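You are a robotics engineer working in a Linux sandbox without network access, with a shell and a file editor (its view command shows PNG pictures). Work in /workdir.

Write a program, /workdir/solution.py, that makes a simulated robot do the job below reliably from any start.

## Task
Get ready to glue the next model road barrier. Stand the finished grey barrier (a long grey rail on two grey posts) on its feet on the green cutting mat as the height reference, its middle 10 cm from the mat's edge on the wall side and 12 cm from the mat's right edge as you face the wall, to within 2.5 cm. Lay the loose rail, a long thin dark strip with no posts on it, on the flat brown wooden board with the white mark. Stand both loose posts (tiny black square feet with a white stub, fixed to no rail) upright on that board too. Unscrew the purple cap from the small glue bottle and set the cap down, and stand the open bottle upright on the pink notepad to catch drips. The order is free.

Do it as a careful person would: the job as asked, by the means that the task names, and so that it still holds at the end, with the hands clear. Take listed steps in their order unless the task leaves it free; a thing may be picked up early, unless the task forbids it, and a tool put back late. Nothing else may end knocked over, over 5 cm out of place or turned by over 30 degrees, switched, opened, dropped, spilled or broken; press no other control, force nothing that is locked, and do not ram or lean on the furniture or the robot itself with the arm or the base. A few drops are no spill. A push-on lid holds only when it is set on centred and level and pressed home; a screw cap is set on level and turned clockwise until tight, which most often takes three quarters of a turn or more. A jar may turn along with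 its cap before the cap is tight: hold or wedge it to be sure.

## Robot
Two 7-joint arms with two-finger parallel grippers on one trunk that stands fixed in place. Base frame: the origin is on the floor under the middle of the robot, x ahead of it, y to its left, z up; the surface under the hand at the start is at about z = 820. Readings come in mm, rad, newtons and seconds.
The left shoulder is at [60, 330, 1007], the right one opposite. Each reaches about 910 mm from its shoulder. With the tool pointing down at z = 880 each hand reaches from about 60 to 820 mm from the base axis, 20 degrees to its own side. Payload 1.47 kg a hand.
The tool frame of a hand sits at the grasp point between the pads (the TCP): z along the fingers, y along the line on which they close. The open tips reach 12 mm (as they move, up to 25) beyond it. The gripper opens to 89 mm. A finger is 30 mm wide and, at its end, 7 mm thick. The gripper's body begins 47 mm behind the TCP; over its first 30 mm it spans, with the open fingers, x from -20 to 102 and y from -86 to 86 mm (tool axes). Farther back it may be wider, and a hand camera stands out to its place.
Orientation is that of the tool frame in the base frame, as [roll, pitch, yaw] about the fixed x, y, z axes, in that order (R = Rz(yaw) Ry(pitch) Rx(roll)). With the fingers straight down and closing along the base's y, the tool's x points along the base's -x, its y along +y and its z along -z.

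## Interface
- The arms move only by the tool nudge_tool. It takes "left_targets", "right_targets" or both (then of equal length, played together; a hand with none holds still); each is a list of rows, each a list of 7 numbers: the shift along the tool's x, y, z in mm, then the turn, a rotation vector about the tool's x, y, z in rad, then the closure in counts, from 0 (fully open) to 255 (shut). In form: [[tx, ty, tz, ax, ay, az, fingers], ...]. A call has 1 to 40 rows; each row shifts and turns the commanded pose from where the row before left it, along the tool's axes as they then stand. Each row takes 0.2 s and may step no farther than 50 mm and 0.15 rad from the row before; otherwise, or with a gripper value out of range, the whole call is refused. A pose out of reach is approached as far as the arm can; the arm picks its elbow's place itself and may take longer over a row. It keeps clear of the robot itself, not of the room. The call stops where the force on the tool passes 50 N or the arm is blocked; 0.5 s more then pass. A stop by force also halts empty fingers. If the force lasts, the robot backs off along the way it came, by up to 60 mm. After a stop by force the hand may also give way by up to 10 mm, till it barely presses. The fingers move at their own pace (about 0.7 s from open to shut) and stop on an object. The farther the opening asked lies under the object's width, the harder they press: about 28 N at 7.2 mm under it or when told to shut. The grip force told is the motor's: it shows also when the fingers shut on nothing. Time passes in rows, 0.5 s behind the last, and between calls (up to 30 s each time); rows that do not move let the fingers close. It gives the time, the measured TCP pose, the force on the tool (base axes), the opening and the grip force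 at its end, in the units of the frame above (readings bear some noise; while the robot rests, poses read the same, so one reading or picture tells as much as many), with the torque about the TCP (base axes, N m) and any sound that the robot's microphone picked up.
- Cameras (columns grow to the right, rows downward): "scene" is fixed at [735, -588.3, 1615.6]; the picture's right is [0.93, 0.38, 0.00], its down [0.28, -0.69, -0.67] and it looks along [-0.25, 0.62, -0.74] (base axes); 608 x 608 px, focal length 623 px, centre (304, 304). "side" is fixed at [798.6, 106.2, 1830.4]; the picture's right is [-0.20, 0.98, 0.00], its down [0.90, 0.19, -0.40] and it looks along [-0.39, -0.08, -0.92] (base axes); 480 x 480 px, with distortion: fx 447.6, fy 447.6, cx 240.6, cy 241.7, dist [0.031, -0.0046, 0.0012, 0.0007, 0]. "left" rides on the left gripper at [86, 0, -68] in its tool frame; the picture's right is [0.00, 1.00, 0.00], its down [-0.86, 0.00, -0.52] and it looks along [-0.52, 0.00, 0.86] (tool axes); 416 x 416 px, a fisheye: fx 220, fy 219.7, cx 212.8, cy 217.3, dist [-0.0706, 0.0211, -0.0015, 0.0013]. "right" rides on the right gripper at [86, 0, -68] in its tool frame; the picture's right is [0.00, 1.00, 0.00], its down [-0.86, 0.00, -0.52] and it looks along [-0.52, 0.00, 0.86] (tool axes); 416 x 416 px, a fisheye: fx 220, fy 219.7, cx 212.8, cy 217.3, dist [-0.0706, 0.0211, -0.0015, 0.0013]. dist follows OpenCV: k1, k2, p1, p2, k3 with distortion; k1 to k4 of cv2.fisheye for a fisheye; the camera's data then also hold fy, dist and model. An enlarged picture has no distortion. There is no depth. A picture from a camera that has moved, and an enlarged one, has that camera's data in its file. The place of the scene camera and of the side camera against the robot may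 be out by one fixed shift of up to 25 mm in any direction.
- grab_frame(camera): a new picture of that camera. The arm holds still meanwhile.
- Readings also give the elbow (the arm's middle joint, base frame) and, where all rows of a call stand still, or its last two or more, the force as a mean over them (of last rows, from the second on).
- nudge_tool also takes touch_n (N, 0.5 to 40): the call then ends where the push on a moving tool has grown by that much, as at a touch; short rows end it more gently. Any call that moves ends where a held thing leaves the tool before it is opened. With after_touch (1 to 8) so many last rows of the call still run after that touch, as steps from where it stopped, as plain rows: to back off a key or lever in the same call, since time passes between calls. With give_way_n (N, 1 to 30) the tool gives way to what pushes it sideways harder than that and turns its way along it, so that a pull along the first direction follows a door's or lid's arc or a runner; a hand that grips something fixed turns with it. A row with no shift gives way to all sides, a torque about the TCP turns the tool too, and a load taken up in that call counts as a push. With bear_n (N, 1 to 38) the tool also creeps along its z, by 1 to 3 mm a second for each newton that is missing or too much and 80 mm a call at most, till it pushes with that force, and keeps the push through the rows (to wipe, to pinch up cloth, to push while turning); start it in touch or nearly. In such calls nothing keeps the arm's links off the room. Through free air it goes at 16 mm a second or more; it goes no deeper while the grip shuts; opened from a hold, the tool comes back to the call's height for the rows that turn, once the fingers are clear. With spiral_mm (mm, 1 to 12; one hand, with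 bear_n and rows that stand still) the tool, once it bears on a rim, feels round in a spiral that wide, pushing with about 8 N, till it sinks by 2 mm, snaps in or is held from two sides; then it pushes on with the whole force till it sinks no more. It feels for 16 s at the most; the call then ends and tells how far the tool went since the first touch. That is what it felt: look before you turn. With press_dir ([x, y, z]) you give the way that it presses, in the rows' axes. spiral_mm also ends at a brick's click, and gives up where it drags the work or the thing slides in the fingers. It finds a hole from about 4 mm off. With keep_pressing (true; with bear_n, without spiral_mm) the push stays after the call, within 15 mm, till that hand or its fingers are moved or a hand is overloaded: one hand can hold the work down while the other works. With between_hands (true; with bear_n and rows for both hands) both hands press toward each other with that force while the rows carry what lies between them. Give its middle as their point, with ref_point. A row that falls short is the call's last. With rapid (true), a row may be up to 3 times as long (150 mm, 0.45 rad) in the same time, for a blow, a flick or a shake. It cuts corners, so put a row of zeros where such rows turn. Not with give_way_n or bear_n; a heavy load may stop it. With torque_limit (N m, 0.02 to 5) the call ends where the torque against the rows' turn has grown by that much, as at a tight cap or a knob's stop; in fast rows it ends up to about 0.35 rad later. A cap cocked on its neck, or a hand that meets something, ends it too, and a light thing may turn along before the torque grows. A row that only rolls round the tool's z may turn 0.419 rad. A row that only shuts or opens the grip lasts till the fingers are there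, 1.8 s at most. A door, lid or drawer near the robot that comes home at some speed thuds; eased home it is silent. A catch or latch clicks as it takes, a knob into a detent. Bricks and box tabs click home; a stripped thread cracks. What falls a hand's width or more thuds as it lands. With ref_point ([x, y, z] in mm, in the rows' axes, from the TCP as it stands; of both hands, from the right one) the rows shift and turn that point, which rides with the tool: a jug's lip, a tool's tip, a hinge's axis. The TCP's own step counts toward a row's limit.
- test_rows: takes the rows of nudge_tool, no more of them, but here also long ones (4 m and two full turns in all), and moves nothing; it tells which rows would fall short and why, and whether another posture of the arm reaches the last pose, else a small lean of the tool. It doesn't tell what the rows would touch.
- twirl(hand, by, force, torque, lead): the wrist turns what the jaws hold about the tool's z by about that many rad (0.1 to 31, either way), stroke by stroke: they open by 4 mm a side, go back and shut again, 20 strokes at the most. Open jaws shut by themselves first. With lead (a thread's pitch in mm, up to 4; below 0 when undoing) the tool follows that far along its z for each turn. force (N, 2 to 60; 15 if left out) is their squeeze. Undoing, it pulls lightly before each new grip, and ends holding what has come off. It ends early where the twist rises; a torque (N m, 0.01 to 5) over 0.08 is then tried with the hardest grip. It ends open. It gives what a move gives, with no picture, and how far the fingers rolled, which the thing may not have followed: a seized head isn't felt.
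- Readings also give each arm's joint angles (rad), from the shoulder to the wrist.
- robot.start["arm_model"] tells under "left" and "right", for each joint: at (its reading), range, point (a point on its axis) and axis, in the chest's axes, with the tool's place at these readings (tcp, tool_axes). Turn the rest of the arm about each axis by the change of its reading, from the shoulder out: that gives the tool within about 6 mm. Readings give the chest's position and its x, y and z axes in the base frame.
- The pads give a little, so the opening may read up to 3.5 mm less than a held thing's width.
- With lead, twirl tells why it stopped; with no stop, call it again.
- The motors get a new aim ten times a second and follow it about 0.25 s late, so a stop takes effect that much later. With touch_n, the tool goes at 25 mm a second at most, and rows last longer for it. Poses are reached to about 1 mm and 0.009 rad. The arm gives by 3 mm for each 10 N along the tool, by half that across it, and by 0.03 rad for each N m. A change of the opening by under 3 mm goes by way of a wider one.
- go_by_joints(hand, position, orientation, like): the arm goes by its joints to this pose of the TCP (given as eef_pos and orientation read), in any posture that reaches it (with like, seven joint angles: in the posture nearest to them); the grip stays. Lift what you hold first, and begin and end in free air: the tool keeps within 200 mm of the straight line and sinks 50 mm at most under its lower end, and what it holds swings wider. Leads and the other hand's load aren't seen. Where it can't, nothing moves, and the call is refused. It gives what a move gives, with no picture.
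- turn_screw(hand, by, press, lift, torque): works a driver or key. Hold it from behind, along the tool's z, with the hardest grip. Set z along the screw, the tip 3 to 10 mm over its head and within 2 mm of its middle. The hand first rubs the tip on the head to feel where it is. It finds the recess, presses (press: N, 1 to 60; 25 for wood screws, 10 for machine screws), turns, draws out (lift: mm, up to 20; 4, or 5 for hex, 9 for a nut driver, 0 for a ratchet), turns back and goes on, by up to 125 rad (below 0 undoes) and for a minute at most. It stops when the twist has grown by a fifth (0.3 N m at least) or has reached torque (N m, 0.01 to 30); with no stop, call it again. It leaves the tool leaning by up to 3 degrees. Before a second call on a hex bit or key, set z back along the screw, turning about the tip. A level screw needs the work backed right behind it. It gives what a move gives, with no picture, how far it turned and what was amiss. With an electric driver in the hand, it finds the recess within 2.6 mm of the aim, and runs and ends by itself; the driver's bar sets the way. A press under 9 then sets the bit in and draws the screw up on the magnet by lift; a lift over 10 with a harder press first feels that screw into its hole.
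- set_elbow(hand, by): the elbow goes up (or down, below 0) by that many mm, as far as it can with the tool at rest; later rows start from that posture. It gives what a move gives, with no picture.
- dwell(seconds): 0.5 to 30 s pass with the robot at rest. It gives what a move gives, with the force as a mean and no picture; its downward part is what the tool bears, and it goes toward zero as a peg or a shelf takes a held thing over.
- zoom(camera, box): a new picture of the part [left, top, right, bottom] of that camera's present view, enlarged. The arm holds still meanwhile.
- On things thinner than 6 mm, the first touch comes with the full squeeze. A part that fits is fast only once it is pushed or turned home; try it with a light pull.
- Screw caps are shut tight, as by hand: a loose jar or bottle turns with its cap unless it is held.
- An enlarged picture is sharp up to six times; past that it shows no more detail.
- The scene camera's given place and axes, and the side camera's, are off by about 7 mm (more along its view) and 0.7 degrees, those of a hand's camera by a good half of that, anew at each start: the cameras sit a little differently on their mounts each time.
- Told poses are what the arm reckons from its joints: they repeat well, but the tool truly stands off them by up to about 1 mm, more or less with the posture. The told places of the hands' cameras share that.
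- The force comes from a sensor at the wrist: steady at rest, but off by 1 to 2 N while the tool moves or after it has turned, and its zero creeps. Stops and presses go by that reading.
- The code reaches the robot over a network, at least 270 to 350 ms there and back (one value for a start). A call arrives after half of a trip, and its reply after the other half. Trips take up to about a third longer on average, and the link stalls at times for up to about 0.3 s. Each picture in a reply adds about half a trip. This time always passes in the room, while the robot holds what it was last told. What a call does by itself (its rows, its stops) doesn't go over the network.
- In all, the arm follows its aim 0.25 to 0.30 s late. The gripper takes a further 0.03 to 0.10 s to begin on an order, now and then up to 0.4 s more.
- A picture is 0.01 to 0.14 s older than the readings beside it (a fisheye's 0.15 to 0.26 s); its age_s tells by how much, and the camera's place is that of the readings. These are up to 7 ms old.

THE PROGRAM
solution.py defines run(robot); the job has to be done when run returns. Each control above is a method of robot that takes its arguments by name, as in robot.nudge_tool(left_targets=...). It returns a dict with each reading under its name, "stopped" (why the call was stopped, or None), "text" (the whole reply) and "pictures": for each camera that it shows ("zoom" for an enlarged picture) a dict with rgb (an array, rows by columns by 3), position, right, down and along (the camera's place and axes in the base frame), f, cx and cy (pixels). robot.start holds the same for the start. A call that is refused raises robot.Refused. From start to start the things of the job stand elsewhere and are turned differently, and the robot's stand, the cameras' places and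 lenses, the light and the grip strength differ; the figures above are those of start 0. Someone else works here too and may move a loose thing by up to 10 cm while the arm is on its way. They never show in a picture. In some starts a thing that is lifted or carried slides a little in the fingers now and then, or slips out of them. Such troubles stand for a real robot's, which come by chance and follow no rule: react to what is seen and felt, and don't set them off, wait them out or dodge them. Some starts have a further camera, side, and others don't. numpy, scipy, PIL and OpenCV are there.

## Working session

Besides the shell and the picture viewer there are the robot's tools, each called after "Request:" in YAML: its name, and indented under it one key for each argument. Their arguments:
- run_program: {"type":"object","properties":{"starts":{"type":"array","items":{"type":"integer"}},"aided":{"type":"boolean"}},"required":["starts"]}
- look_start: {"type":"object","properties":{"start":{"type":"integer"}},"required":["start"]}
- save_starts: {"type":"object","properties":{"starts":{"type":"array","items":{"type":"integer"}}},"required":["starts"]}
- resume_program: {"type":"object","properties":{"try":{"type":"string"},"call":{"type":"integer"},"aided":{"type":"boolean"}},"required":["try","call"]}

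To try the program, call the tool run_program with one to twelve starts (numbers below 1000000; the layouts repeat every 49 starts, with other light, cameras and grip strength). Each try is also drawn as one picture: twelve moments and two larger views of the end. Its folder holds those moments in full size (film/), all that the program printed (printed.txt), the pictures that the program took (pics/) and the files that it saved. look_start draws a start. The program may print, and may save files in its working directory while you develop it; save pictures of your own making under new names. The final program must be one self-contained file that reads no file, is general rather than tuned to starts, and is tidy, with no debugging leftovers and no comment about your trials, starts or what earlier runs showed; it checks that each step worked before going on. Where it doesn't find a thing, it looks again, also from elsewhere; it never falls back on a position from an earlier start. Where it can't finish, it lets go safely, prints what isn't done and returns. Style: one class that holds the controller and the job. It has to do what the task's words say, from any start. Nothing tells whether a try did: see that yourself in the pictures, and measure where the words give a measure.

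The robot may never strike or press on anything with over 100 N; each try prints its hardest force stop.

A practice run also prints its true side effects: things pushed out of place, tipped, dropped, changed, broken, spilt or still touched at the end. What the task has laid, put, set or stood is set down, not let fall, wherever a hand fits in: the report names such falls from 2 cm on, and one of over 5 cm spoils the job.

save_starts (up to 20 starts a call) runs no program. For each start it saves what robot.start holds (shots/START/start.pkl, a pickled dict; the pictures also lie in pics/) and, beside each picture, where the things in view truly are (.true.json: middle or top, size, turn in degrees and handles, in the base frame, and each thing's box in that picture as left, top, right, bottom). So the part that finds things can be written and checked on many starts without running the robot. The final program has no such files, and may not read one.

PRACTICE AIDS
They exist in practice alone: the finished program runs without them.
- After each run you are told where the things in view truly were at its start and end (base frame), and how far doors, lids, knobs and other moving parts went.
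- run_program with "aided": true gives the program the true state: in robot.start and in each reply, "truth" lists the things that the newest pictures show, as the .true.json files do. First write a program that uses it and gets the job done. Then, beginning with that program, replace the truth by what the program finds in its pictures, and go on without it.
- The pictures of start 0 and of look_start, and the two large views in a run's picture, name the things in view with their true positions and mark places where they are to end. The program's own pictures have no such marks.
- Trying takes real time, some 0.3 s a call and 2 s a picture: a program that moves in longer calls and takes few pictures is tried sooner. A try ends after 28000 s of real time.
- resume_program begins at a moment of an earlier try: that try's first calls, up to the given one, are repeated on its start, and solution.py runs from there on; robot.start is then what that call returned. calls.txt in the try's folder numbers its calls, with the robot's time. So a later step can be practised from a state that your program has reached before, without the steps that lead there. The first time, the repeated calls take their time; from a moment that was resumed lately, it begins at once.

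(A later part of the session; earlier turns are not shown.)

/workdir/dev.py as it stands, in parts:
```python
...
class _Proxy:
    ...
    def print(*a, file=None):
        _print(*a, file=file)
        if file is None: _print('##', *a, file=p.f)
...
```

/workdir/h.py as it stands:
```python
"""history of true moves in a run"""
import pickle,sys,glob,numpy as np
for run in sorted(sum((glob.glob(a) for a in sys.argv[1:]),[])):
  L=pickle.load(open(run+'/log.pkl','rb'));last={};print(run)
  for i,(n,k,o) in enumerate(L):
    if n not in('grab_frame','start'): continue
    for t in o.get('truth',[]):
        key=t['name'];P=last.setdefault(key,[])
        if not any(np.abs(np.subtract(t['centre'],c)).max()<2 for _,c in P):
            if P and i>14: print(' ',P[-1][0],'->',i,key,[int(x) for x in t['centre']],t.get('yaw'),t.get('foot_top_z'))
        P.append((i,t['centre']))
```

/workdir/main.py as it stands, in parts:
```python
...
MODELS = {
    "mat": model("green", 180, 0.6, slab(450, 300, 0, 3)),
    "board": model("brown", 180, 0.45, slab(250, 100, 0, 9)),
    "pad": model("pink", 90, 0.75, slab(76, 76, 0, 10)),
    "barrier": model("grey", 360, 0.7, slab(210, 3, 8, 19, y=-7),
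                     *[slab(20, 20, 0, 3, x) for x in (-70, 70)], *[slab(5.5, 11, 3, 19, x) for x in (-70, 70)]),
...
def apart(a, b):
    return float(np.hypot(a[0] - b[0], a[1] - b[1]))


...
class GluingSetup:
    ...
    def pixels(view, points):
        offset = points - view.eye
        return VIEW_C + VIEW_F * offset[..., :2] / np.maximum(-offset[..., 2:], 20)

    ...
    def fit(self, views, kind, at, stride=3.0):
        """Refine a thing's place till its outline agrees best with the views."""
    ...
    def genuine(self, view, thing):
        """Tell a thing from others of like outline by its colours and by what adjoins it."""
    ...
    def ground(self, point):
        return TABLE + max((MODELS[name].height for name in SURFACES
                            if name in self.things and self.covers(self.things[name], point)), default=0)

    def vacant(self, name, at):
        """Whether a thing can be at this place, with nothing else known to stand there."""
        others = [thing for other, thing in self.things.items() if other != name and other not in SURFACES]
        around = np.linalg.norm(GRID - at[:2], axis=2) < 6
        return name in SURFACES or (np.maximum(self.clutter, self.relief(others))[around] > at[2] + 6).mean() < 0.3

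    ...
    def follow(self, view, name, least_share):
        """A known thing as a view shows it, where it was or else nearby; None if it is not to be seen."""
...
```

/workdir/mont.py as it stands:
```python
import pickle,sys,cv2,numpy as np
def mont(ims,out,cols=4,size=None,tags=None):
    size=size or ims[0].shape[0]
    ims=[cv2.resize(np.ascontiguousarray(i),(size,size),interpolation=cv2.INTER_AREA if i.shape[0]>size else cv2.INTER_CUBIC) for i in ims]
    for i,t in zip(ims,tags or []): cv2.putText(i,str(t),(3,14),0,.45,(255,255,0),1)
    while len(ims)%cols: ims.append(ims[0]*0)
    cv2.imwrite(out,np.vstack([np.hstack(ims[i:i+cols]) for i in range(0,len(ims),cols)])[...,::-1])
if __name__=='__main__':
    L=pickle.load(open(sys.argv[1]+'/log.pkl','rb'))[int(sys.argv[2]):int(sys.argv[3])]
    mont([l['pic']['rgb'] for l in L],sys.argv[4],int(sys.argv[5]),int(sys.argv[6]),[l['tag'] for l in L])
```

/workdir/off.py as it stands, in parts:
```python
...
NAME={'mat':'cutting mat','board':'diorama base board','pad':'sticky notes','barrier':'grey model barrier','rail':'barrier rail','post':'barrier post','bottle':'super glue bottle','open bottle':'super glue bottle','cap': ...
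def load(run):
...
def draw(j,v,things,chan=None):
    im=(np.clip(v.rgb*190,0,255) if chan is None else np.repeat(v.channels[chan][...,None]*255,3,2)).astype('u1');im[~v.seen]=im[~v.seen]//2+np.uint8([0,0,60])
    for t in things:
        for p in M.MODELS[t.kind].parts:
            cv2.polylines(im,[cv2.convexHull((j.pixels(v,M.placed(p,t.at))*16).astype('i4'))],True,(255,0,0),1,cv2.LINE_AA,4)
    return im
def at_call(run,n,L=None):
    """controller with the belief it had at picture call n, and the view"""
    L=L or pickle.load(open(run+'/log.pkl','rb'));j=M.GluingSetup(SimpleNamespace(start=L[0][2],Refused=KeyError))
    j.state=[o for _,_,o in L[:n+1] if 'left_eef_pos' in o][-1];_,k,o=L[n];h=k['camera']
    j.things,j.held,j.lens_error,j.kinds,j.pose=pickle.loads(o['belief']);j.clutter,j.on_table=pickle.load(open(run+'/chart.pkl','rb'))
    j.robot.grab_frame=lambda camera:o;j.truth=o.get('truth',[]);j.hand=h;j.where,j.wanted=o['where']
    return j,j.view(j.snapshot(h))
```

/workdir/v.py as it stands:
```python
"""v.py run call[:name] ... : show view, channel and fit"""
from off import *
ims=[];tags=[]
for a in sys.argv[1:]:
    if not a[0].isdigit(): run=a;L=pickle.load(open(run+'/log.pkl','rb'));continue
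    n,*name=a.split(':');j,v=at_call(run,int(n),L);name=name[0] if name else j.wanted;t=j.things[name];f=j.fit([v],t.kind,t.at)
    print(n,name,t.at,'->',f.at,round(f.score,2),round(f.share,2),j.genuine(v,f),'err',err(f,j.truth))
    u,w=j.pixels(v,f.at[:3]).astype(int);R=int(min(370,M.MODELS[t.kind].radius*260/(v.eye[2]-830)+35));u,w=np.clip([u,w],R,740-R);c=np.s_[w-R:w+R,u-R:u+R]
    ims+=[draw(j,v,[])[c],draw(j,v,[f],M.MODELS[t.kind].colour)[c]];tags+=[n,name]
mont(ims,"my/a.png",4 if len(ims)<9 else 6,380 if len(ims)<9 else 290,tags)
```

```bash
cd /workdir && python h.py 'runs/016*' | cut -c1-140; for r in runs/016*; do echo $r; grep "##" $r/trace.txt | uniq -c | head -16 | cut -c1-80; done
```

```text
runs/016_start51
  21 -> 32 grey model barrier [403, 3, 829] -91.0 [819.0, 840.0]
  68 -> 100 super glue cap [476, -157, 896] -165.0 [876.0, 915.0]
  139 -> 151 super glue bottle [463, -236, 843] -3.0 [825.0, 862.0]
  139 -> 151 super glue cap [461, -269, 844] 178.0 [830.0, 858.0]
  161 -> 173 barrier rail [493, 171, 831] -91.0 [829.0, 832.0]
  179 -> 187 barrier rail [517, 50, 852] -90.0 [850.0, 855.0]
  187 -> 193 barrier rail [517, 50, 831] -90.0 [829.0, 832.0]
  210 -> 210 barrier post [372, -25, 829] -74.0 [820.0, 839.0]
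  221 -> 221 barrier post [470, -29, 859] -60.0 [850.0, 869.0]
  227 -> 227 barrier post [470, -29, 838] -60.0 [829.0, 848.0]
  233 -> 244 barrier post [424, 160, 829] -89.0 [820.0, 839.0]
  248 -> 255 barrier post [469, 131, 859] -92.0 [849.0, 868.0]
  255 -> 263 barrier post [469, 131, 838] -91.0 [829.0, 848.0]
  265 -> 265 blue model barrier [915, 140, 829] -90.0 [820.0, 839.0]
  284 -> 293 grey model barrier [400, 3, 829] -92.0 [819.0, 840.0]
  296 -> 308 super glue bottle [372, -268, 834] 0.0 [815.0, 852.0]
  296 -> 308 super glue cap [372, -301, 834] -180.0 [820.0, 847.0]
runs/016_start53
  21 -> 32 grey model barrier [423, -82, 836] -131.0 [819.0, 853.0]
  32 -> 32 barrier post [397, -69, 829] -29.0 [820.0, 839.0]
  69 -> 102 super glue cap [443, -99, 836] -167.0 [820.0, 852.0]
  106 -> 117 super glue bottle [394, -458, 843] 6.0 [825.0, 862.0]
  133 -> 145 barrier rail [433, 136, 822] -90.0 [820.0, 823.0]
  157 -> 168 barrier post [397, 99, 829] -104.0 [820.0, 839.0]
  170 -> 177 barrier post [472, 130, 859] -120.0 [850.0, 868.0]
  177 -> 183 barrier post [472, 130, 838] -120.0 [829.0, 848.0]
  202 -> 202 barrier post [417, -54, 826] 162.0 [813.0, 838.0]
  204 -> 204 blue model barrier [915, 140, 829] -90.0 [820.0, 839.0]
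runs/016_start55
  17 -> 17 blue model barrier [965, 190, 829] -90.0 [820.0, 839.0]
  21 -> 24 grey model barrier [491, -201, 829] -90.0 [820.0, 839.0]
  30 -> 41 grey model barrier [582, -152, 829] -90.0 [819.0, 840.0]
  120 -> 132 barrier rail [483, 181, 822] -90.0 [820.0, 823.0]
  140 -> 154 barrier rail [481, 139, 829] -123.0 [820.0, 839.0]
  169 -> 169 barrier post [491, 92, 838] -128.0 [829.0, 848.0]
  184 -> 195 barrier rail [488, 138, 830] -129.0 [820.0, 841.0]
  184 -> 195 barrier post [467, 168, 829] -89.0 [820.0, 839.0]
  197 -> 204 barrier post [522, 180, 859] -90.0 [850.0, 868.0]
  204 -> 210 barrier post [522, 179, 842] -91.0 [832.0, 851.0]
  319 -> 329 barrier rail [570, 98, 858] -90.0 [856.0, 860.0]
  319 -> 329 barrier post [513, 186, 838] -114.0 [829.0, 848.0]
  329 -> 338 barrier rail [570, 98, 831] -90.0 [829.0, 832.0]
  605 -> 605 barrier post [525, 17, 866] -120.0 [857.0, 876.0]
  611 -> 611 barrier post [525, 17, 838] -120.0 [829.0, 848.0]
runs/016_start57
  21 -> 32 grey model barrier [620, -180, 832] -148.0 [821.0, 843.0]
  68 -> 105 super glue cap [503, -133, 836] -117.0 [820.0, 852.0]
  109 -> 120 super glue bottle [466, -421, 843] -21.0 [825.0, 862.0]
  135 -> 147 barrier rail [480, 150, 822] -101.0 [820.0, 823.0]
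  155 -> 165 barrier rail [505, 84, 849] -104.0 [847.0, 852.0]
  165 -> 171 barrier rail [505, 84, 831] -104.0 [829.0, 832.0]
  175 -> 186 barrier post [468, 110, 829] 88.0 [820.0, 839.0]
  186 -> 188 barrier post [419, 90, 829] 88.0 [820.0, 839.0]
  207 -> 207 barrier post [479, 74, 838] 163.0 [829.0, 848.0]
  216 -> 216 barrier post [572, 150, 873] 167.0 [861.0, 885.0]
  222 -> 222 barrier post [575, 150, 838] 166.0 [829.0, 848.0]
  224 -> 224 blue model barrier [965, 140, 829] -90.0 [820.0, 839.0]
  306 -> 313 barrier post [533, -4, 862] 77.0 [852.0, 871.0]
  313 -> 319 barrier post [534, -4, 838] 76.0 [829.0, 848.0]
runs/016_start59
  21 -> 32 grey model barrier [600, -207, 832] -142.0 [819.0, 844.0]
  32 -> 32 blue model barrier [965, 140, 829] -90.0 [820.0, 839.0]
  70 -> 103 super glue cap [513, -126, 836] -155.0 [820.0, 852.0]
  107 -> 118 super glue bottle [539, -444, 862] -81.0 [820.0, 905.0]
  120 -> 127 super glue bottle [566, -499, 893] -75.0 [851.0, 936.0]
  127 -> 133 super glue bottle [566, -499, 872] -75.0 [830.0, 915.0]
  147 -> 159 barrier rail [464, 166, 838] -91.0 [820.0, 857.0]
  167 -> 177 barrier rail [458, 166, 838] -91.0 [820.0, 857.0]
  194 -> 194 barrier post [450, -13, 829] 35.0 [820.0, 839.0]
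  205 -> 205 barrier post [500, 24, 859] 25.0 [850.0, 868.0]
  211 -> 211 barrier post [499, 24, 838] 24.0 [829.0, 848.0]
  217 -> 228 barrier rail [456, 166, 838] -92.0 [820.0, 857.0]
  217 -> 228 barrier post [462, 106, 834] 84.0 [820.0, 847.0]
  266 -> 275 grey model barrier [605, -213, 832] -140.0 [819.0, 844.0]
  301 -> 313 barrier rail [459, 164, 838] -103.0 [820.0, 856.0]
  301 -> 313 barrier post [458, 100, 829] 92.0 [820.0, 839.0]
  323 -> 335 barrier post [457, 104, 829] 92.0 [820.0, 839.0]
  416 -> 427 grey model barrier [818, -103, 832] -149.0 [822.0, 843.0]
runs/016_start62
  21 -> 33 grey model barrier [477, -64, 829] -88.0 [820.0, 839.0]
  35 -> 37 grey model barrier [441, -104, 829] -89.0 [820.0, 839.0]
  44 -> 81 super glue cap [574, -91, 836] -111.0 [820.0, 852.0]
  85 -> 96 super glue bottle [530, -176, 834] -27.0 [818.0, 849.0]
  112 -> 125 barrier rail [471, 125, 822] -86.0 [820.0, 823.0]
  159 -> 170 barrier post [472, 104, 833] 93.0 [823.0, 842.0]
  216 -> 216 barrier post [465, -40, 829] 76.0 [820.0, 839.0]
  225 -> 225 barrier post [561, -30, 862] 60.0 [853.0, 872.0]
  231 -> 231 barrier post [561, -30, 838] 60.0 [829.0, 848.0]
  233 -> 233 blue model barrier [965, 140, 829] -90.0 [820.0, 839.0]
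  237 -> 244 grey model barrier [814, -105, 854] -130.0 [844.0, 863.0]
  244 -> 250 grey model barrier [815, -104, 832] -130.0 [823.0, 842.0]
runs/016_start51
      1 ## Trouble: test drop barrier
      1 ## Trouble: the barrier is nowhere to be seen
      1 ## Trouble: test drop cap
      1 ## Trouble: the cap is nowhere to be seen
      1 ## Trouble: the bottle is no longer under the hand
      1 ## Trouble: test drop bottle
      1 ## Trouble: test drop rail
      1 ## Trouble: test drop first post
      1 ## Trouble: test drop second post
      2 ## Trouble: the fingers missed the barrier
      2 ## Trouble: the bottle is no longer under the hand
      1 ## Trouble: the barrier is not where it was
      1 ## Trouble: the barrier is nowhere to be seen
      2 ## Trouble: the bottle is no longer under the hand
      2 ## Trouble: the barrier is nowhere to be seen
      2 ## Trouble: the bottle is no longer under the hand
runs/016_start53
      1 ## Trouble: test drop barrier
      1 ## Trouble: no hand can take the barrier to its place
      1 ## Trouble: test drop cap
      1 ## Trouble: test drop bottle
      1 ## Trouble: the bottle is no longer under the hand
      1 ## Trouble: test drop rail
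      1 ## Trouble: no hand can take the rail to its place
      1 ## Trouble: test drop first post
      1 ## Trouble: test drop second post
      2 ## Trouble: the barrier is nowhere to be seen
      2 ## Trouble: the bottle is no longer under the hand
      2 ## Trouble: no hand can take the rail to its place
      2 ## Trouble: the barrier is nowhere to be seen
      2 ## Trouble: the bottle is no longer under the hand
      2 ## Trouble: no hand can take the rail to its place
      2 ## Trouble: the barrier is nowhere to be seen
runs/016_start55
      1 ## Trouble: the barrier is not where it was
      1 ## Trouble: test drop barrier
      4 ## Trouble: the left hand fell short of its aim
      1 ## Trouble: test drop rail
      1 ## Trouble: stopped in row 6 (left hand): the held thing left the tool; 
      1 ## Trouble: test drop first post
      1 ## Trouble: the fingers missed the post
      1 ## Trouble: test drop second post
      2 ## Trouble: the fingers missed the barrier
      4 ## Trouble: the left hand fell short of its aim
      2 ## Trouble: the fingers missed the post
      2 ## Trouble: the fingers missed the barrier
      4 ## Trouble: the left hand fell short of its aim
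      2 ## Trouble: the fingers missed the post
      2 ## Trouble: the fingers missed the barrier
      4 ## Trouble: the left hand fell short of its aim
runs/016_start57
      1 ## Trouble: test drop barrier
      1 ## Trouble: the barrier is nowhere to be seen
      1 ## Trouble: test drop cap
      1 ## Trouble: test drop bottle
      1 ## Trouble: the bottle is no longer under the hand
      1 ## Trouble: test drop rail
      1 ## Trouble: test drop first post
      1 ## Trouble: the first post is not where it was
      1 ## Trouble: test drop second post
      2 ## Trouble: the barrier is nowhere to be seen
      2 ## Trouble: the bottle is no longer under the hand
      2 ## Trouble: the barrier is nowhere to be seen
      2 ## Trouble: the bottle is no longer under the hand
      2 ## Trouble: the barrier is nowhere to be seen
      2 ## Trouble: the bottle is no longer under the hand
      1 ## Not seen in its place: barrier, bottle
runs/016_start59
      1 ## Trouble: test drop barrier
      1 ## Trouble: the barrier is nowhere to be seen
      1 ## Trouble: test drop cap
      1 ## Trouble: test drop bottle
      1 ## Trouble: test drop rail
      1 ## Trouble: the fingers missed the rail
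      1 ## Trouble: test drop first post
      1 ## Trouble: test drop second post
      1 ## Trouble: the second post is nowhere to be seen
      1 ## Trouble: the fingers missed the barrier
      1 ## Trouble: the barrier is no longer under the hand
      2 ## Trouble: the fingers missed the rail
      2 ## Trouble: no hand can take the second post to its place
      1 ## Trouble: the barrier is no longer under the hand
      1 ## Trouble: the fingers missed the barrier
      2 ## Trouble: the rail is not where it was
runs/016_start62
      1 ## Trouble: test drop barrier
      1 ## Trouble: the barrier is not where it was
      1 ## Trouble: test drop cap
      1 ## Trouble: test drop bottle
      1 ## Trouble: the bottle is no longer under the hand
      1 ## Trouble: test drop rail
      1 ## Trouble: the rail is nowhere to be seen
      1 ## Trouble: test drop first post
      1 ## Trouble: the first post is nowhere to be seen
      1 ## Trouble: test drop second post
      2 ## Trouble: the bottle is no longer under the hand
      2 ## Trouble: the rail is nowhere to be seen
      2 ## Trouble: the first post is nowhere to be seen
      2 ## Trouble: the bottle is no longer under the hand
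      2 ## Trouble: the rail is nowhere to be seen
      2 ## Trouble: the first post is nowhere to be seen
```

```bash
cd /workdir && ls runs/016_start51; sed -n 20,62p runs/016_start51/trace.txt | cut -c1-170; grep -B8 "missed the barrier" runs/016_start51/trace.txt | cut -c1-170; python v.py runs/016_start51 32:barrier 34:barrier
```

```text
calls.txt
chart.pkl
film
film.png
log.pkl
pics
printed.txt
solution.py
trace.txt
20 barrier set_elbow right fly<take_hold
21 barrier grab_frame right glance<take_hold
22 67 barrier close_on<take_hold r 1  [357.0, -154.9, 882.8, 90.3, 14.9] F [0.5, 0.1, -0.2] w 88.8 0.0  
23 69 barrier grip<close_on r 2  [356.6, -155.0, 883.1, 90.0, 14.9] F [0.4, 0.2, -0.3] w 19.6 0.1  
24 72 barrier close_on<take_hold r 9 T [356.4, -155.7, 838.1, 90.0, 14.9] F [0.1, -0.1, 0.2] w 19.6 0.1  
25 73 barrier grip<close_on r 2  [356.5, -155.7, 838.3, 90.0, 14.9] F [0.0, 0.1, 0.1] w 3.2 21.2  
26 75 barrier _dropping<deliver r 3  [356.7, -155.5, 858.8, 90.0, 14.9] F [0.2, -0.1, 0.0] w 3.2 21.7  
27 79 barrier _dropping<deliver r 15  [462.4, -11.2, 868.1, 87.4, 14.9] F [0.1, 0.0, -0.1] w 20.0 0.0  
## Trouble: test drop barrier
28 81  set_down<let_go r 3  [462.1, -10.8, 903.9, 87.3, 14.9] F [0.1, -0.3, -0.1] w 20.0 0.0  
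29 82  rise<park r 3  [461.9, -11.7, 1000.4, 87.4, 14.9] F [-0.1, -0.4, 0.2] w 20.0 0.0  
30 85  park<let_go r 12  [400.4, -400.5, 1029.7, -0.1, 10.1] F [0.5, 0.1, 0.3] w 20.0 0.0  
31 90 barrier fly<hover r 14  [659.9, -27.4, 960.4, 26.7, 15.1] F [0.2, 0.1, -0.3] w 88.8 0.1  
32 barrier grab_frame right glance<find
33 93 barrier fly<hover r 8  [421.4, -46.9, 959.4, 38.1, 15.1] F [0.5, -0.1, 0.1] w 88.8 0.1  
34 barrier grab_frame right glance<find
35 98 barrier fly<hover r 12  [487.3, -67.3, 1019.6, 108.2, 14.9] F [0.1, -0.3, 0.0] w 88.8 0.0  
36 barrier grab_frame right glance<find
37 103 barrier park<look_round r 15  [400.2, -400.2, 1029.2, 0.1, 10.1] F [0.4, 0.0, -0.1] w 88.8 0.0  
38 107 barrier look_round<<genexpr> l 12  [479.0, 151.8, 1020.0, -90.1, 10.0] F [1.0, 0.3, -0.1] w 88.8 0.0  
39 barrier grab_frame left look_round<<genexpr>
40 110 barrier look_round<<genexpr> l 10  [618.5, 120.8, 1019.9, -19.9, 15.1] F [1.0, 0.8, -0.3] w 88.8 0.1  
41 barrier grab_frame left look_round<<genexpr>
42 114 barrier look_round<<genexpr> l 6  [419.1, 240.0, 1019.9, 9.7, 10.2] F [1.0, 0.7, -0.7] w 88.8 0.0  
43 barrier grab_frame left look_round<<genexpr>
44 116 barrier park<look_round l 5  [399.6, 400.4, 1030.0, -0.2, 10.1] F [0.8, 1.0, 0.2] w 88.8 0.0  
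45 120 barrier look_round<<genexpr> r 12  [459.5, -189.9, 1019.4, 90.0, 10.1] F [0.3, -0.1, 0.0] w 88.8 0.1  
46 barrier grab_frame right look_round<<genexpr>
47 123 barrier look_round<<genexpr> r 11  [680.3, -129.9, 1020.1, 10.1, 15.1] F [1.0, -0.6, -0.3] w 88.8 0.0  
48 barrier grab_frame right look_round<<genexpr>
49 126 barrier look_round<<genexpr> r 9  [419.9, -359.3, 1019.0, -9.8, 10.3] F [0.7, -0.5, -0.1] w 88.8 0.1  
50 barrier grab_frame right look_round<<genexpr>
51 134 barrier park<look_round r 2  [400.0, -400.3, 1028.5, -0.1, 10.3] F [0.3, -0.5, -0.4] w 88.8 0.0  
52 137 barrier look_round<<genexpr> l 9  [329.0, 59.9, 999.6, -45.2, 10.1] F [0.9, 0.9, -0.1] w 88.8 0.0  
53 barrier grab_frame left look_round<<genexpr>
54 140 barrier look_round<<genexpr> l 10  [519.5, 400.3, 1020.7, 19.8, 9.9] F [1.3, 0.7, -0.4] w 88.8 0.1  
55 barrier grab_frame left look_round<<genexpr>
56 142 barrier park<look_round l 4  [398.9, 400.1, 1029.7, 0.2, 10.2] F [0.8, 1.1, -0.3] w 88.8 0.0  
57 145 barrier look_round<<genexpr> r 7  [329.8, -169.9, 999.3, 45.4, 9.9] F [0.5, -0.5, 0.0] w 88.8 0.1  
58 barrier grab_frame right look_round<<genexpr>
59 147 barrier look_round<<genexpr> r 6  [520.6, -300.0, 998.9, -0.1, 10.0] F [0.5, -0.6, 0.0] w 88.8 0.0  
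60 barrier grab_frame right look_round<<genexpr>
61 151 barrier look_round<<genexpr> r 7  [380.7, -499.8, 1018.8, -30.0, 9.7] F [0.5, -0.3, 0.0] w 88.8 0.0  
267 594 barrier park<fly l 12  [398.5, 400.4, 1030.0, -0.2, 10.3] F [0.0, -0.4, -0.1] w 88.8 0.1  
268 598 barrier fly<take_hold r 15  [394.4, 2.9, 882.3, 89.3, 14.8] F [-0.2, 0.4, -0.1] w 88.8 0.1  
269 barrier grab_frame right glance<take_hold
270 600 barrier close_on<take_hold r 1  [397.7, 2.5, 882.7, 89.3, 15.1] F [-0.1, -0.1, 0.0] w 88.8 0.2  
271 602 barrier grip<close_on r 2  [397.5, 2.6, 882.7, 89.2, 15.2] F [-0.1, 0.1, 0.1] w 19.6 0.0  
272 604 barrier close_on<take_hold r 9 T [397.4, 2.1, 837.6, 89.2, 15.2] F [0.1, 0.0, 0.1] w 19.6 0.1  
273 606 barrier grip<close_on r 2  [397.4, 2.1, 837.8, 89.2, 15.2] F [-0.1, 0.1, 0.1] w 0.0 19.2  
274 607 barrier grip<close_on r 2  [397.4, 2.1, 837.8, 89.2, 15.2] F [0.0, 0.1, 0.0] w 20.0 0.1  
## Trouble: the fingers missed the barrier
--
282 625 barrier park<fly l 9  [400.0, 400.7, 1030.1, 0.1, 10.0] F [-0.3, -0.2, 0.1] w 88.8 0.1  
283 630 barrier fly<take_hold r 15  [397.0, 6.0, 883.1, 88.9, 14.8] F [0.0, 0.1, 0.2] w 88.8 0.0  
284 barrier grab_frame right glance<take_hold
285 632 barrier close_on<take_hold r 1  [396.9, 1.9, 883.5, 89.4, 15.3] F [0.0, 0.1, -0.1] w 88.8 0.1  
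286 633 barrier grip<close_on r 2  [397.2, 1.2, 883.3, 89.4, 15.2] F [0.1, 0.2, 0.2] w 20.4 0.0  
287 636 barrier close_on<take_hold r 10 T [396.9, 1.3, 837.3, 89.4, 15.2] F [-0.2, -0.2, -0.2] w 20.4 0.1  
288 638 barrier grip<close_on r 2  [396.9, 1.2, 837.2, 89.4, 15.2] F [-0.1, -0.2, -0.1] w 0.0 19.4  
289 640 barrier grip<close_on r 2  [396.9, 1.2, 837.2, 89.4, 15.2] F [0.1, -0.1, -0.1] w 20.0 0.0  
## Trouble: the fingers missed the barrier
32 barrier [469.1 -10.  829.  -92.4] -> [475.4  -6.  829.  -93.1] 0.17 0.08 False err [72.4 -9. ]
34 barrier [469.1 -10.  829.  -92.4] -> [465.7   1.4 829.  -93. ] 0.13 1.0 False err [62.7 -1.6]
```

View /workdir/my/a.png

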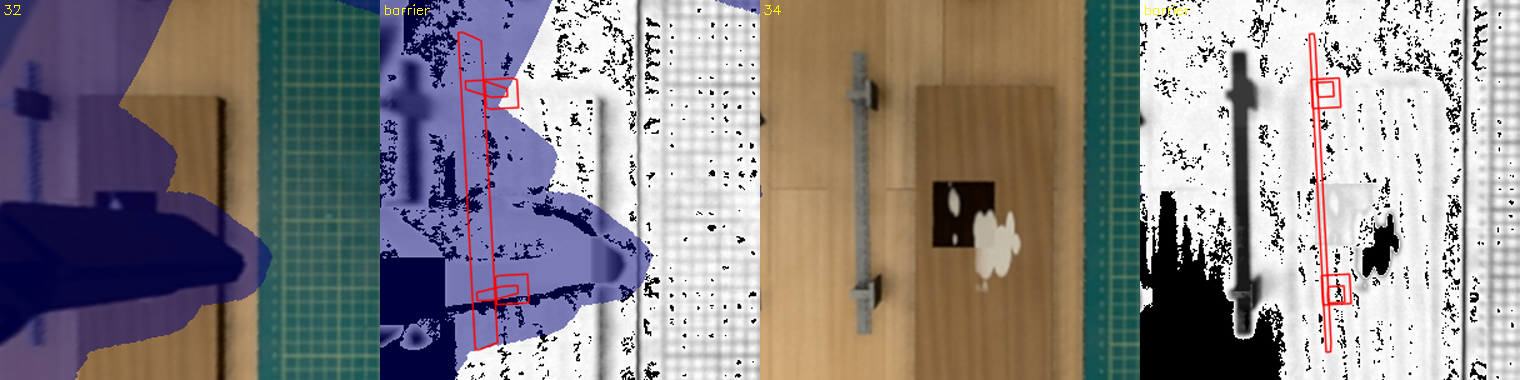

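```bash
cd /workdir && sed -i 's/v.channels\[chan\]\[...,None\]\*255/v.channels[chan][...,None]/' off.py && cat > v2.py <<'EOF'
"""v2.py run call:name ... : fit at the true place"""
from off import *
ims=[];tags=[]
for a in sys.argv[1:]:
    if not a[0].isdigit(): run=a;L=pickle.load(open(run+'/log.pkl','rb'));continue
    n,name=a.split(':');j,v=at_call(run,int(n),L);t=j.things[name]
    T=min([x for x in j.truth if x['name']==NAME[t.kind]],key=lambda x:M.apart(x['centre'],t.at))
    f=max([j.fit([v],t.kind,[*T['centre'][:2],j.ground(np.array(T['centre'])),T['yaw']+d]) for d in(0,180)],key=lambda f:f.score)
    print(n,name,t.at,'true',T['centre'],T['yaw'],'->',f.at,round(f.score,2),round(f.share,2),j.genuine(v,f),j.vacant(name,f.at),'follow',j.follow(v,name,.6))
    u,w=j.pixels(v,f.at[:3]).astype(int);R=int(min(370,M.MODELS[t.kind].radius*260/(v.eye[2]-830)+35));u,w=np.clip([u,w],R,740-R);c=np.s_[w-R:w+R,u-R:u+R]
    ims+=[draw(j,v,[])[c],draw(j,v,[f],M.MODELS[t.kind].colour)[c]];tags+=[n,name]
mont(ims,"my/a.png",4 if len(ims)<9 else 6,380 if len(ims)<9 else 290,tags)
EOF
python v2.py runs/016_start57 34:barrier 36:barrier runs/016_start59 34:barrier runs/016_start62 127:rail; grep -B8 "missed the barrier" runs/016_start59/trace.txt | cut -c1-170
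```

```text
34 barrier [ 650.8 -156.2  823.  -110. ] true [620.0, -180.0, 832.0] -148.0 -> [ 621.9 -179.9  823.  -148.3] 0.55 1.0 True True follow None
36 barrier [ 650.8 -156.2  823.  -110. ] true [620.0, -180.0, 832.0] -148.0 -> [ 621.1 -180.3  823.  -148.2] 0.6 1.0 True True follow None
264 barrier grab_frame right glance<find
265 577 barrier fly<take_hold r 7  [596.5, -200.7, 911.6, 38.3, 24.9] F [0.0, -0.3, -0.2] w 88.7 0.0  
266 barrier grab_frame right glance<take_hold
267 579 barrier close_on<take_hold r 1  [594.5, -202.6, 911.6, 38.3, 24.9] F [-0.2, 0.1, -0.1] w 88.7 0.0  
268 580 barrier grip<close_on r 2  [594.6, -202.7, 911.4, 38.3, 25.2] F [-0.2, 0.0, -0.1] w 19.6 0.0  
269 584 barrier close_on<take_hold r 15 T [595.1, -203.0, 840.4, 38.3, 25.2] F [0.0, 0.1, 0.3] w 19.6 0.1  
270 586 barrier grip<close_on r 2  [594.9, -202.9, 840.6, 38.3, 25.2] F [-0.2, -0.2, 0.8] w 0.0 22.5  
271 587 barrier grip<close_on r 2  [595.0, -202.4, 841.6, 38.4, 25.3] F [-0.6, 0.7, 2.7] w 19.6 0.0  
## Trouble: the fingers missed the barrier
--
356 barrier grab_frame right glance<find
357 749 barrier fly<take_hold r 7  [570.4, -233.4, 930.4, 40.0, 24.9] F [0.2, 0.1, 0.1] w 88.7 0.0  
358 barrier grab_frame right glance<take_hold
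359 751 barrier close_on<take_hold r 1  [570.3, -233.6, 930.2, 40.0, 24.9] F [0.2, 0.1, 0.0] w 88.7 0.1  
360 753 barrier grip<close_on r 2  [570.2, -233.5, 930.1, 40.0, 24.9] F [0.1, 0.0, -0.1] w 19.6 0.0  
361 758 barrier close_on<take_hold r 19 T [570.8, -233.1, 840.2, 40.0, 24.8] F [0.1, 0.1, -0.1] w 19.6 0.0  
362 759 barrier grip<close_on r 2  [570.8, -233.1, 840.4, 40.0, 24.9] F [0.1, 0.1, 0.1] w 0.0 22.7  
363 760 barrier grip<close_on r 2  [570.8, -233.1, 840.5, 40.0, 24.9] F [0.2, 0.2, -0.1] w 20.1 0.0  
## Trouble: the fingers missed the barrierTraceback (most recent call last):
  File "/workdir/v2.py", line 6, in <module>
    n,name=a.split(':');j,v=at_call(run,int(n),L);t=j.things[name]
                            ~~~~~~~^^^^^^^^^^^^^^
  File "/workdir/off.py", line 30, in at_call
    j.state=[o for _,_,o in L[:n+1] if 'left_eef_pos' in o][-1];_,k,o=L[n];h=k['camera']
                                                                             ~^^^^^^^^^^
KeyError: 'camera'
```

View /workdir/my/a.png

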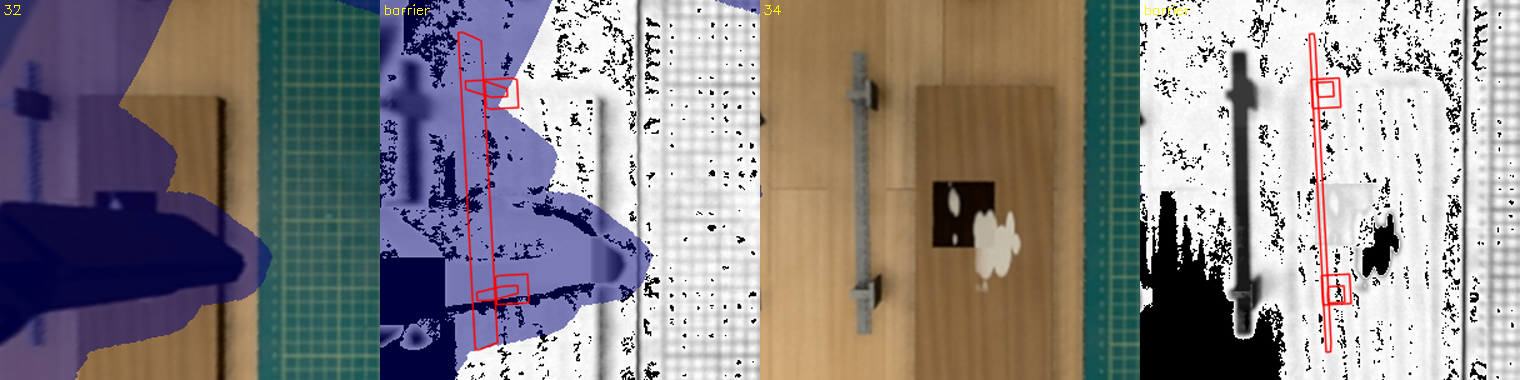

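```bash
cd /workdir && sed -i 's/j,v=at_call(run,int(n),L);t=j/n=next(i for i in range(int(n),len(L)) if L[i][0]=="grab_frame");j,v=at_call(run,n,L);t=j/' v2.py && python v2.py runs/016_start57 34:barrier 36:barrier runs/016_start59 34:barrier 266:barrier runs/016_start62 125:rail 127:rail
```

```text
34 barrier [ 650.8 -156.2  823.  -110. ] true [620.0, -180.0, 832.0] -148.0 -> [ 621.9 -179.9  823.  -148.3] 0.55 1.0 True True follow None
36 barrier [ 650.8 -156.2  823.  -110. ] true [620.0, -180.0, 832.0] -148.0 -> [ 621.1 -180.3  823.  -148.2] 0.6 1.0 True True follow None
36 barrier [ 661.4 -190.8  823.  -149.8] true [600.0, -207.0, 832.0] -142.0 -> [ 600.7 -209.   820.  -141.7] 0.59 1.0 True True follow None
266 barrier [ 601.4 -206.2  820.   218.3] true [600.0, -207.0, 832.0] -142.0 -> [ 598.8 -208.2  820.  -141.9] 0.54 0.91 True True follow namespace(kind='barrier', at=array([ 599.1, -207.9,  820. ,  218. ]), score=np.float64(0.5372392838906594), share=np.float64(0.9174662014827737))
125 rail [ 507.8   64.7  829.  -269.7] true [471.0, 125.0, 822.0] -86.0 -> [470.4 124.4 820.  -85.5] 0.23 0.84 False True follow None
127 rail [ 507.8   64.7  829.  -269.7] true [471.0, 125.0, 822.0] -86.0 -> [470.5 123.8 820.  -85.6] 0.15 0.87 False True follow None
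```

View /workdir/my/a.png

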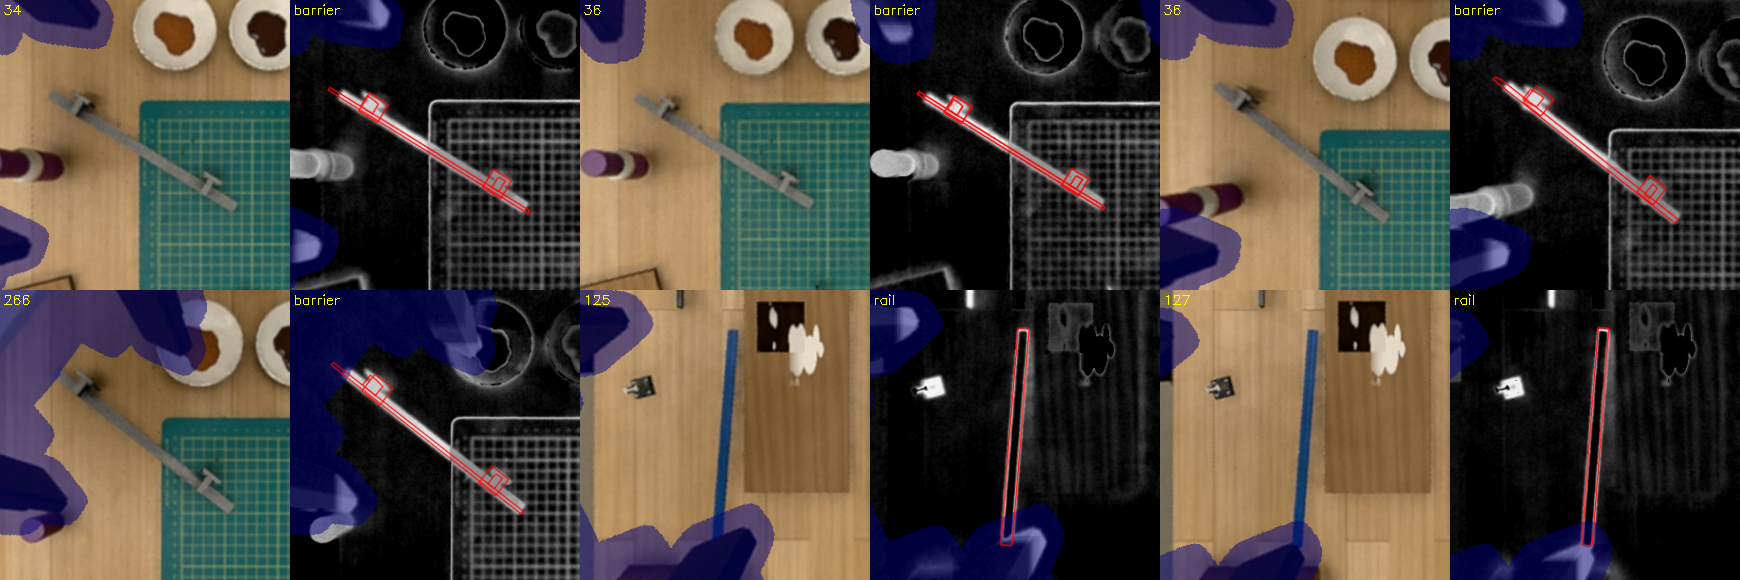

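```bash
cd /workdir && grep -l -E "left the tool|slipped" runs/*/printed.txt; for r in $(grep -l -E "left the tool|slipped" runs/01[1-5]*/printed.txt | xargs -n1 dirname); do echo $r; grep -B3 -E "^## .*(left the tool|slipped)" $r/trace.txt | cut -c1-230; done; cat w.py; python w.py 'runs/01[2-5]*' | cut -c1-200
```

```text
runs/011_start9/printed.txt
runs/014_start17/printed.txt
runs/016_start55/printed.txt
runs/016_start59/printed.txt
runs/011_start9
127 310 first post grip<close_on l 2  [448.6, 104.9, 837.1, -40.4, 0.0] F [0.1, -0.1, 1.1] w 12.7 26.9  
128 311 first post carry<deliver l 2  [448.5, 104.1, 847.8, -40.4, 0.0] F [-0.1, -0.1, 0.0] w 12.7 27.2  
129 314 first post carry<deliver l 13  [512.7, 108.8, 859.5, -37.7, -0.1] F [0.3, 0.2, -0.1] w 0.0 22.1 stopped in row 8 (left hand): the held thing left the tool; the commanded pose is now the measured one 
## Trouble: stopped in row 8 (left hand): the held thing left the tool; the commanded pose is now the measured one
--
143 341 first post grip<close_on l 2  [474.2, 103.7, 836.5, -39.9, 0.1] F [0.0, 0.1, 0.5] w 11.2 27.3  
144 342 first post carry<deliver l 2  [473.9, 103.4, 848.0, -39.9, 0.1] F [-0.4, 0.3, 0.0] w 11.2 27.0  
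145 345 first post carry<deliver l 10  [609.5, 114.0, 859.9, -29.6, 0.1] F [0.1, -0.3, 0.1] w 0.0 19.7  
## Trouble: the first post slipped out of the fingers
runs/014_start17
28 88 barrier grip<close_on r 2  [363.6, -123.2, 839.7, 90.0, 25.0] F [0.2, 0.1, 0.1] w 3.2 24.8  
29 90 barrier carry<deliver r 2  [363.4, -123.0, 851.0, 90.0, 25.0] F [-0.2, -0.3, -0.6] w 3.2 25.1  
30 95 barrier carry<deliver r 33  [653.2, -7.7, 876.8, 30.2, 24.9] F [-0.3, 1.0, 1.1] w 0.0 23.6 stopped in row 24 (right hand): the held thing left the tool; the commanded pose is now the measured one 
## Trouble: stopped in row 24 (right hand): the held thing left the tool; the commanded pose is now the measured one
"""per grasp: width, slide (touch-down height against the expected), seconds lifted"""
import sys,glob,re
EXP={'barr':3,'capL':-57,'bott':10,'rail':-17,'post':9}
for run in sorted(sum((glob.glob(a) for a in sys.argv[1:]),[])):
    out=[];cur={}
    for l in open(run+'/trace.txt'):
        m=re.match(r'\d+ (\d+) (.*?) ?(\S+<\S+) ([lr]) .*?\[(.*?)\] .* w (\S+) (\S+)',l)
        if not m: continue
        t,name,fn,h,p,w,f=m.groups();z=float(p.split(',')[2]);c=cur.get(h)
        if fn=='grip<close_on' and float(f)>5: cur[h]=dict(n=name.split()[-1][:4]+h.upper(),w=w,z=z,t=int(t));out.append(cur[h])
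        elif fn.startswith('carry') and c: c['w2']=w
        elif fn=='feel_down<set_down' and c: c['dz']=z-c['z']-EXP.get(c['n'][:4],0);c['dt']=int(t)-c['t']
    if out: print(run[5:],*[f"{c['n']}{c['w']}"+(f">{c['w2']}" if abs(float(c.get('w2',c['w']))-float(c['w']))>.7 else '')+(f"({c['dz']:+.0f})" if abs(c.get('dz',0))>1.5 else '') for c in out if c['n']!='capR'],sum(c.get('dt',0) for c in out if c['n']!='capR'),'s')
012_start2 barrR3.2(+2) capL20.0 bottR26.8 railL10.4(+2) postR11.2 postL5.6 103 s
012_start3 barrR3.1(-3) barrR3.1(-3) capL20.4 bottR26.9 railL10.4 postL5.9 postL12.3 barrR3.1(-3) barrR3.1 110 s
012_start4 barrR3.2 capL19.9(-2) bottR26.8 railL10.4 postR6.1 postL6.1 102 s
012_start5 barrR3.2 capL20.3 bottR26.9 railL10.4(+2) postL11.2(+12) postR11.5 108 s
012_start6 barrR3.2 capL20.5(-2) bottR26.7 railL10.5 postL5.7 postL5.9(+5) 97 s
012_start7 barrR3.1 capL20.1(-3) bottR26.9 railL10.5(+4) postL11.6 postL11.2 114 s
013_start11 barrR3.2 capL20.0 bottR26.8 railL7.6(-4) postR5.6 postL6.0 148 s
013_start13 barrR3.1 capL20.4(-2) bottR26.8(+3) railL10.3 postL6.0 postR11.2 120 s
013_start16 barrR3.2 capL20.0(-2) bottR26.8 railL10.4 postL5.6 postL11.6 117 s
013_start19 barrR3.3 capL20.5 bottR26.7 railL10.6(+3) postL11.2 postR11.2 147 s
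013_start9 barrR3.2 capL19.9(-2) bottR26.8 railL9.1(-4) postL0.0 postL12.3 postR11.6 135 s
014_start10 barrR3.2(+2) capL20.4(-2) bottR26.8 railL10.4(+2) postR11.2 postL5.6 119 s
014_start12 barrR3.2 capL20.0 bottR26.8(+2) railL10.4(+4) postR6.0 postL5.6 115 s
014_start14 barrR3.1 capL20.1(-2) bottR26.9 railL10.5(+4) postR11.2 postL5.4 112 s
014_start15 barrR3.2 capL20.5 bottR26.6(+2) railL10.4(+5) postL11.5 postL11.2 103 s
014_start17 barrR3.2>0.0 capL20.3(-3) bottR26.9 railL10.4(+3) postL6.1 postL11.2 barrL3.2(-2) 104 s
014_start18 barrR3.1 capL19.9(-2) bottR26.8 railL10.3(+2) postL11.2 postL11.5 115 s
014_start8 barrR3.1 capL20.3(-3) bottR26.9 railL10.5(+4) postL5.9 postL11.7 113 s
015_start49 barrR3.1 capL19.9 bottR26.8 railL10.3(+5) postR6.0 postL6.0 106 s
015_start50 barrR3.2(+2) capL20.0 bottR26.8 railL10.5(+2) postL6.0 postL11.5 116 s
015_start52 barrR3.1 capL20.4(-2) bottR26.9 railL10.5(+3) postL6.1 postL11.1 109 s
015_start54 barrR3.1(-3) capL20.3(-2) bottR26.9 railL10.5(+3) postR11.3 postL11.7 113 s
015_start56 barrR3.1(+9) barrR3.1 capL20.0(-2) bottR26.8 railL10.4(+3) postL11.2 postL11.2 145 s
015_start58 barrR3.0 capL20.1(-2) bottR27.0 railL10.3 postR11.8 postL11.0 110 s
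015_start60 barrR3.2 capL19.9 bottR26.8 railL10.4(+4) postR6.1 postL6.1 111 s
015_start61 barrR3.2 capL19.9(-2) bottR26.8 railL10.4(+3) postR5.5 postL6.1 116 s
```

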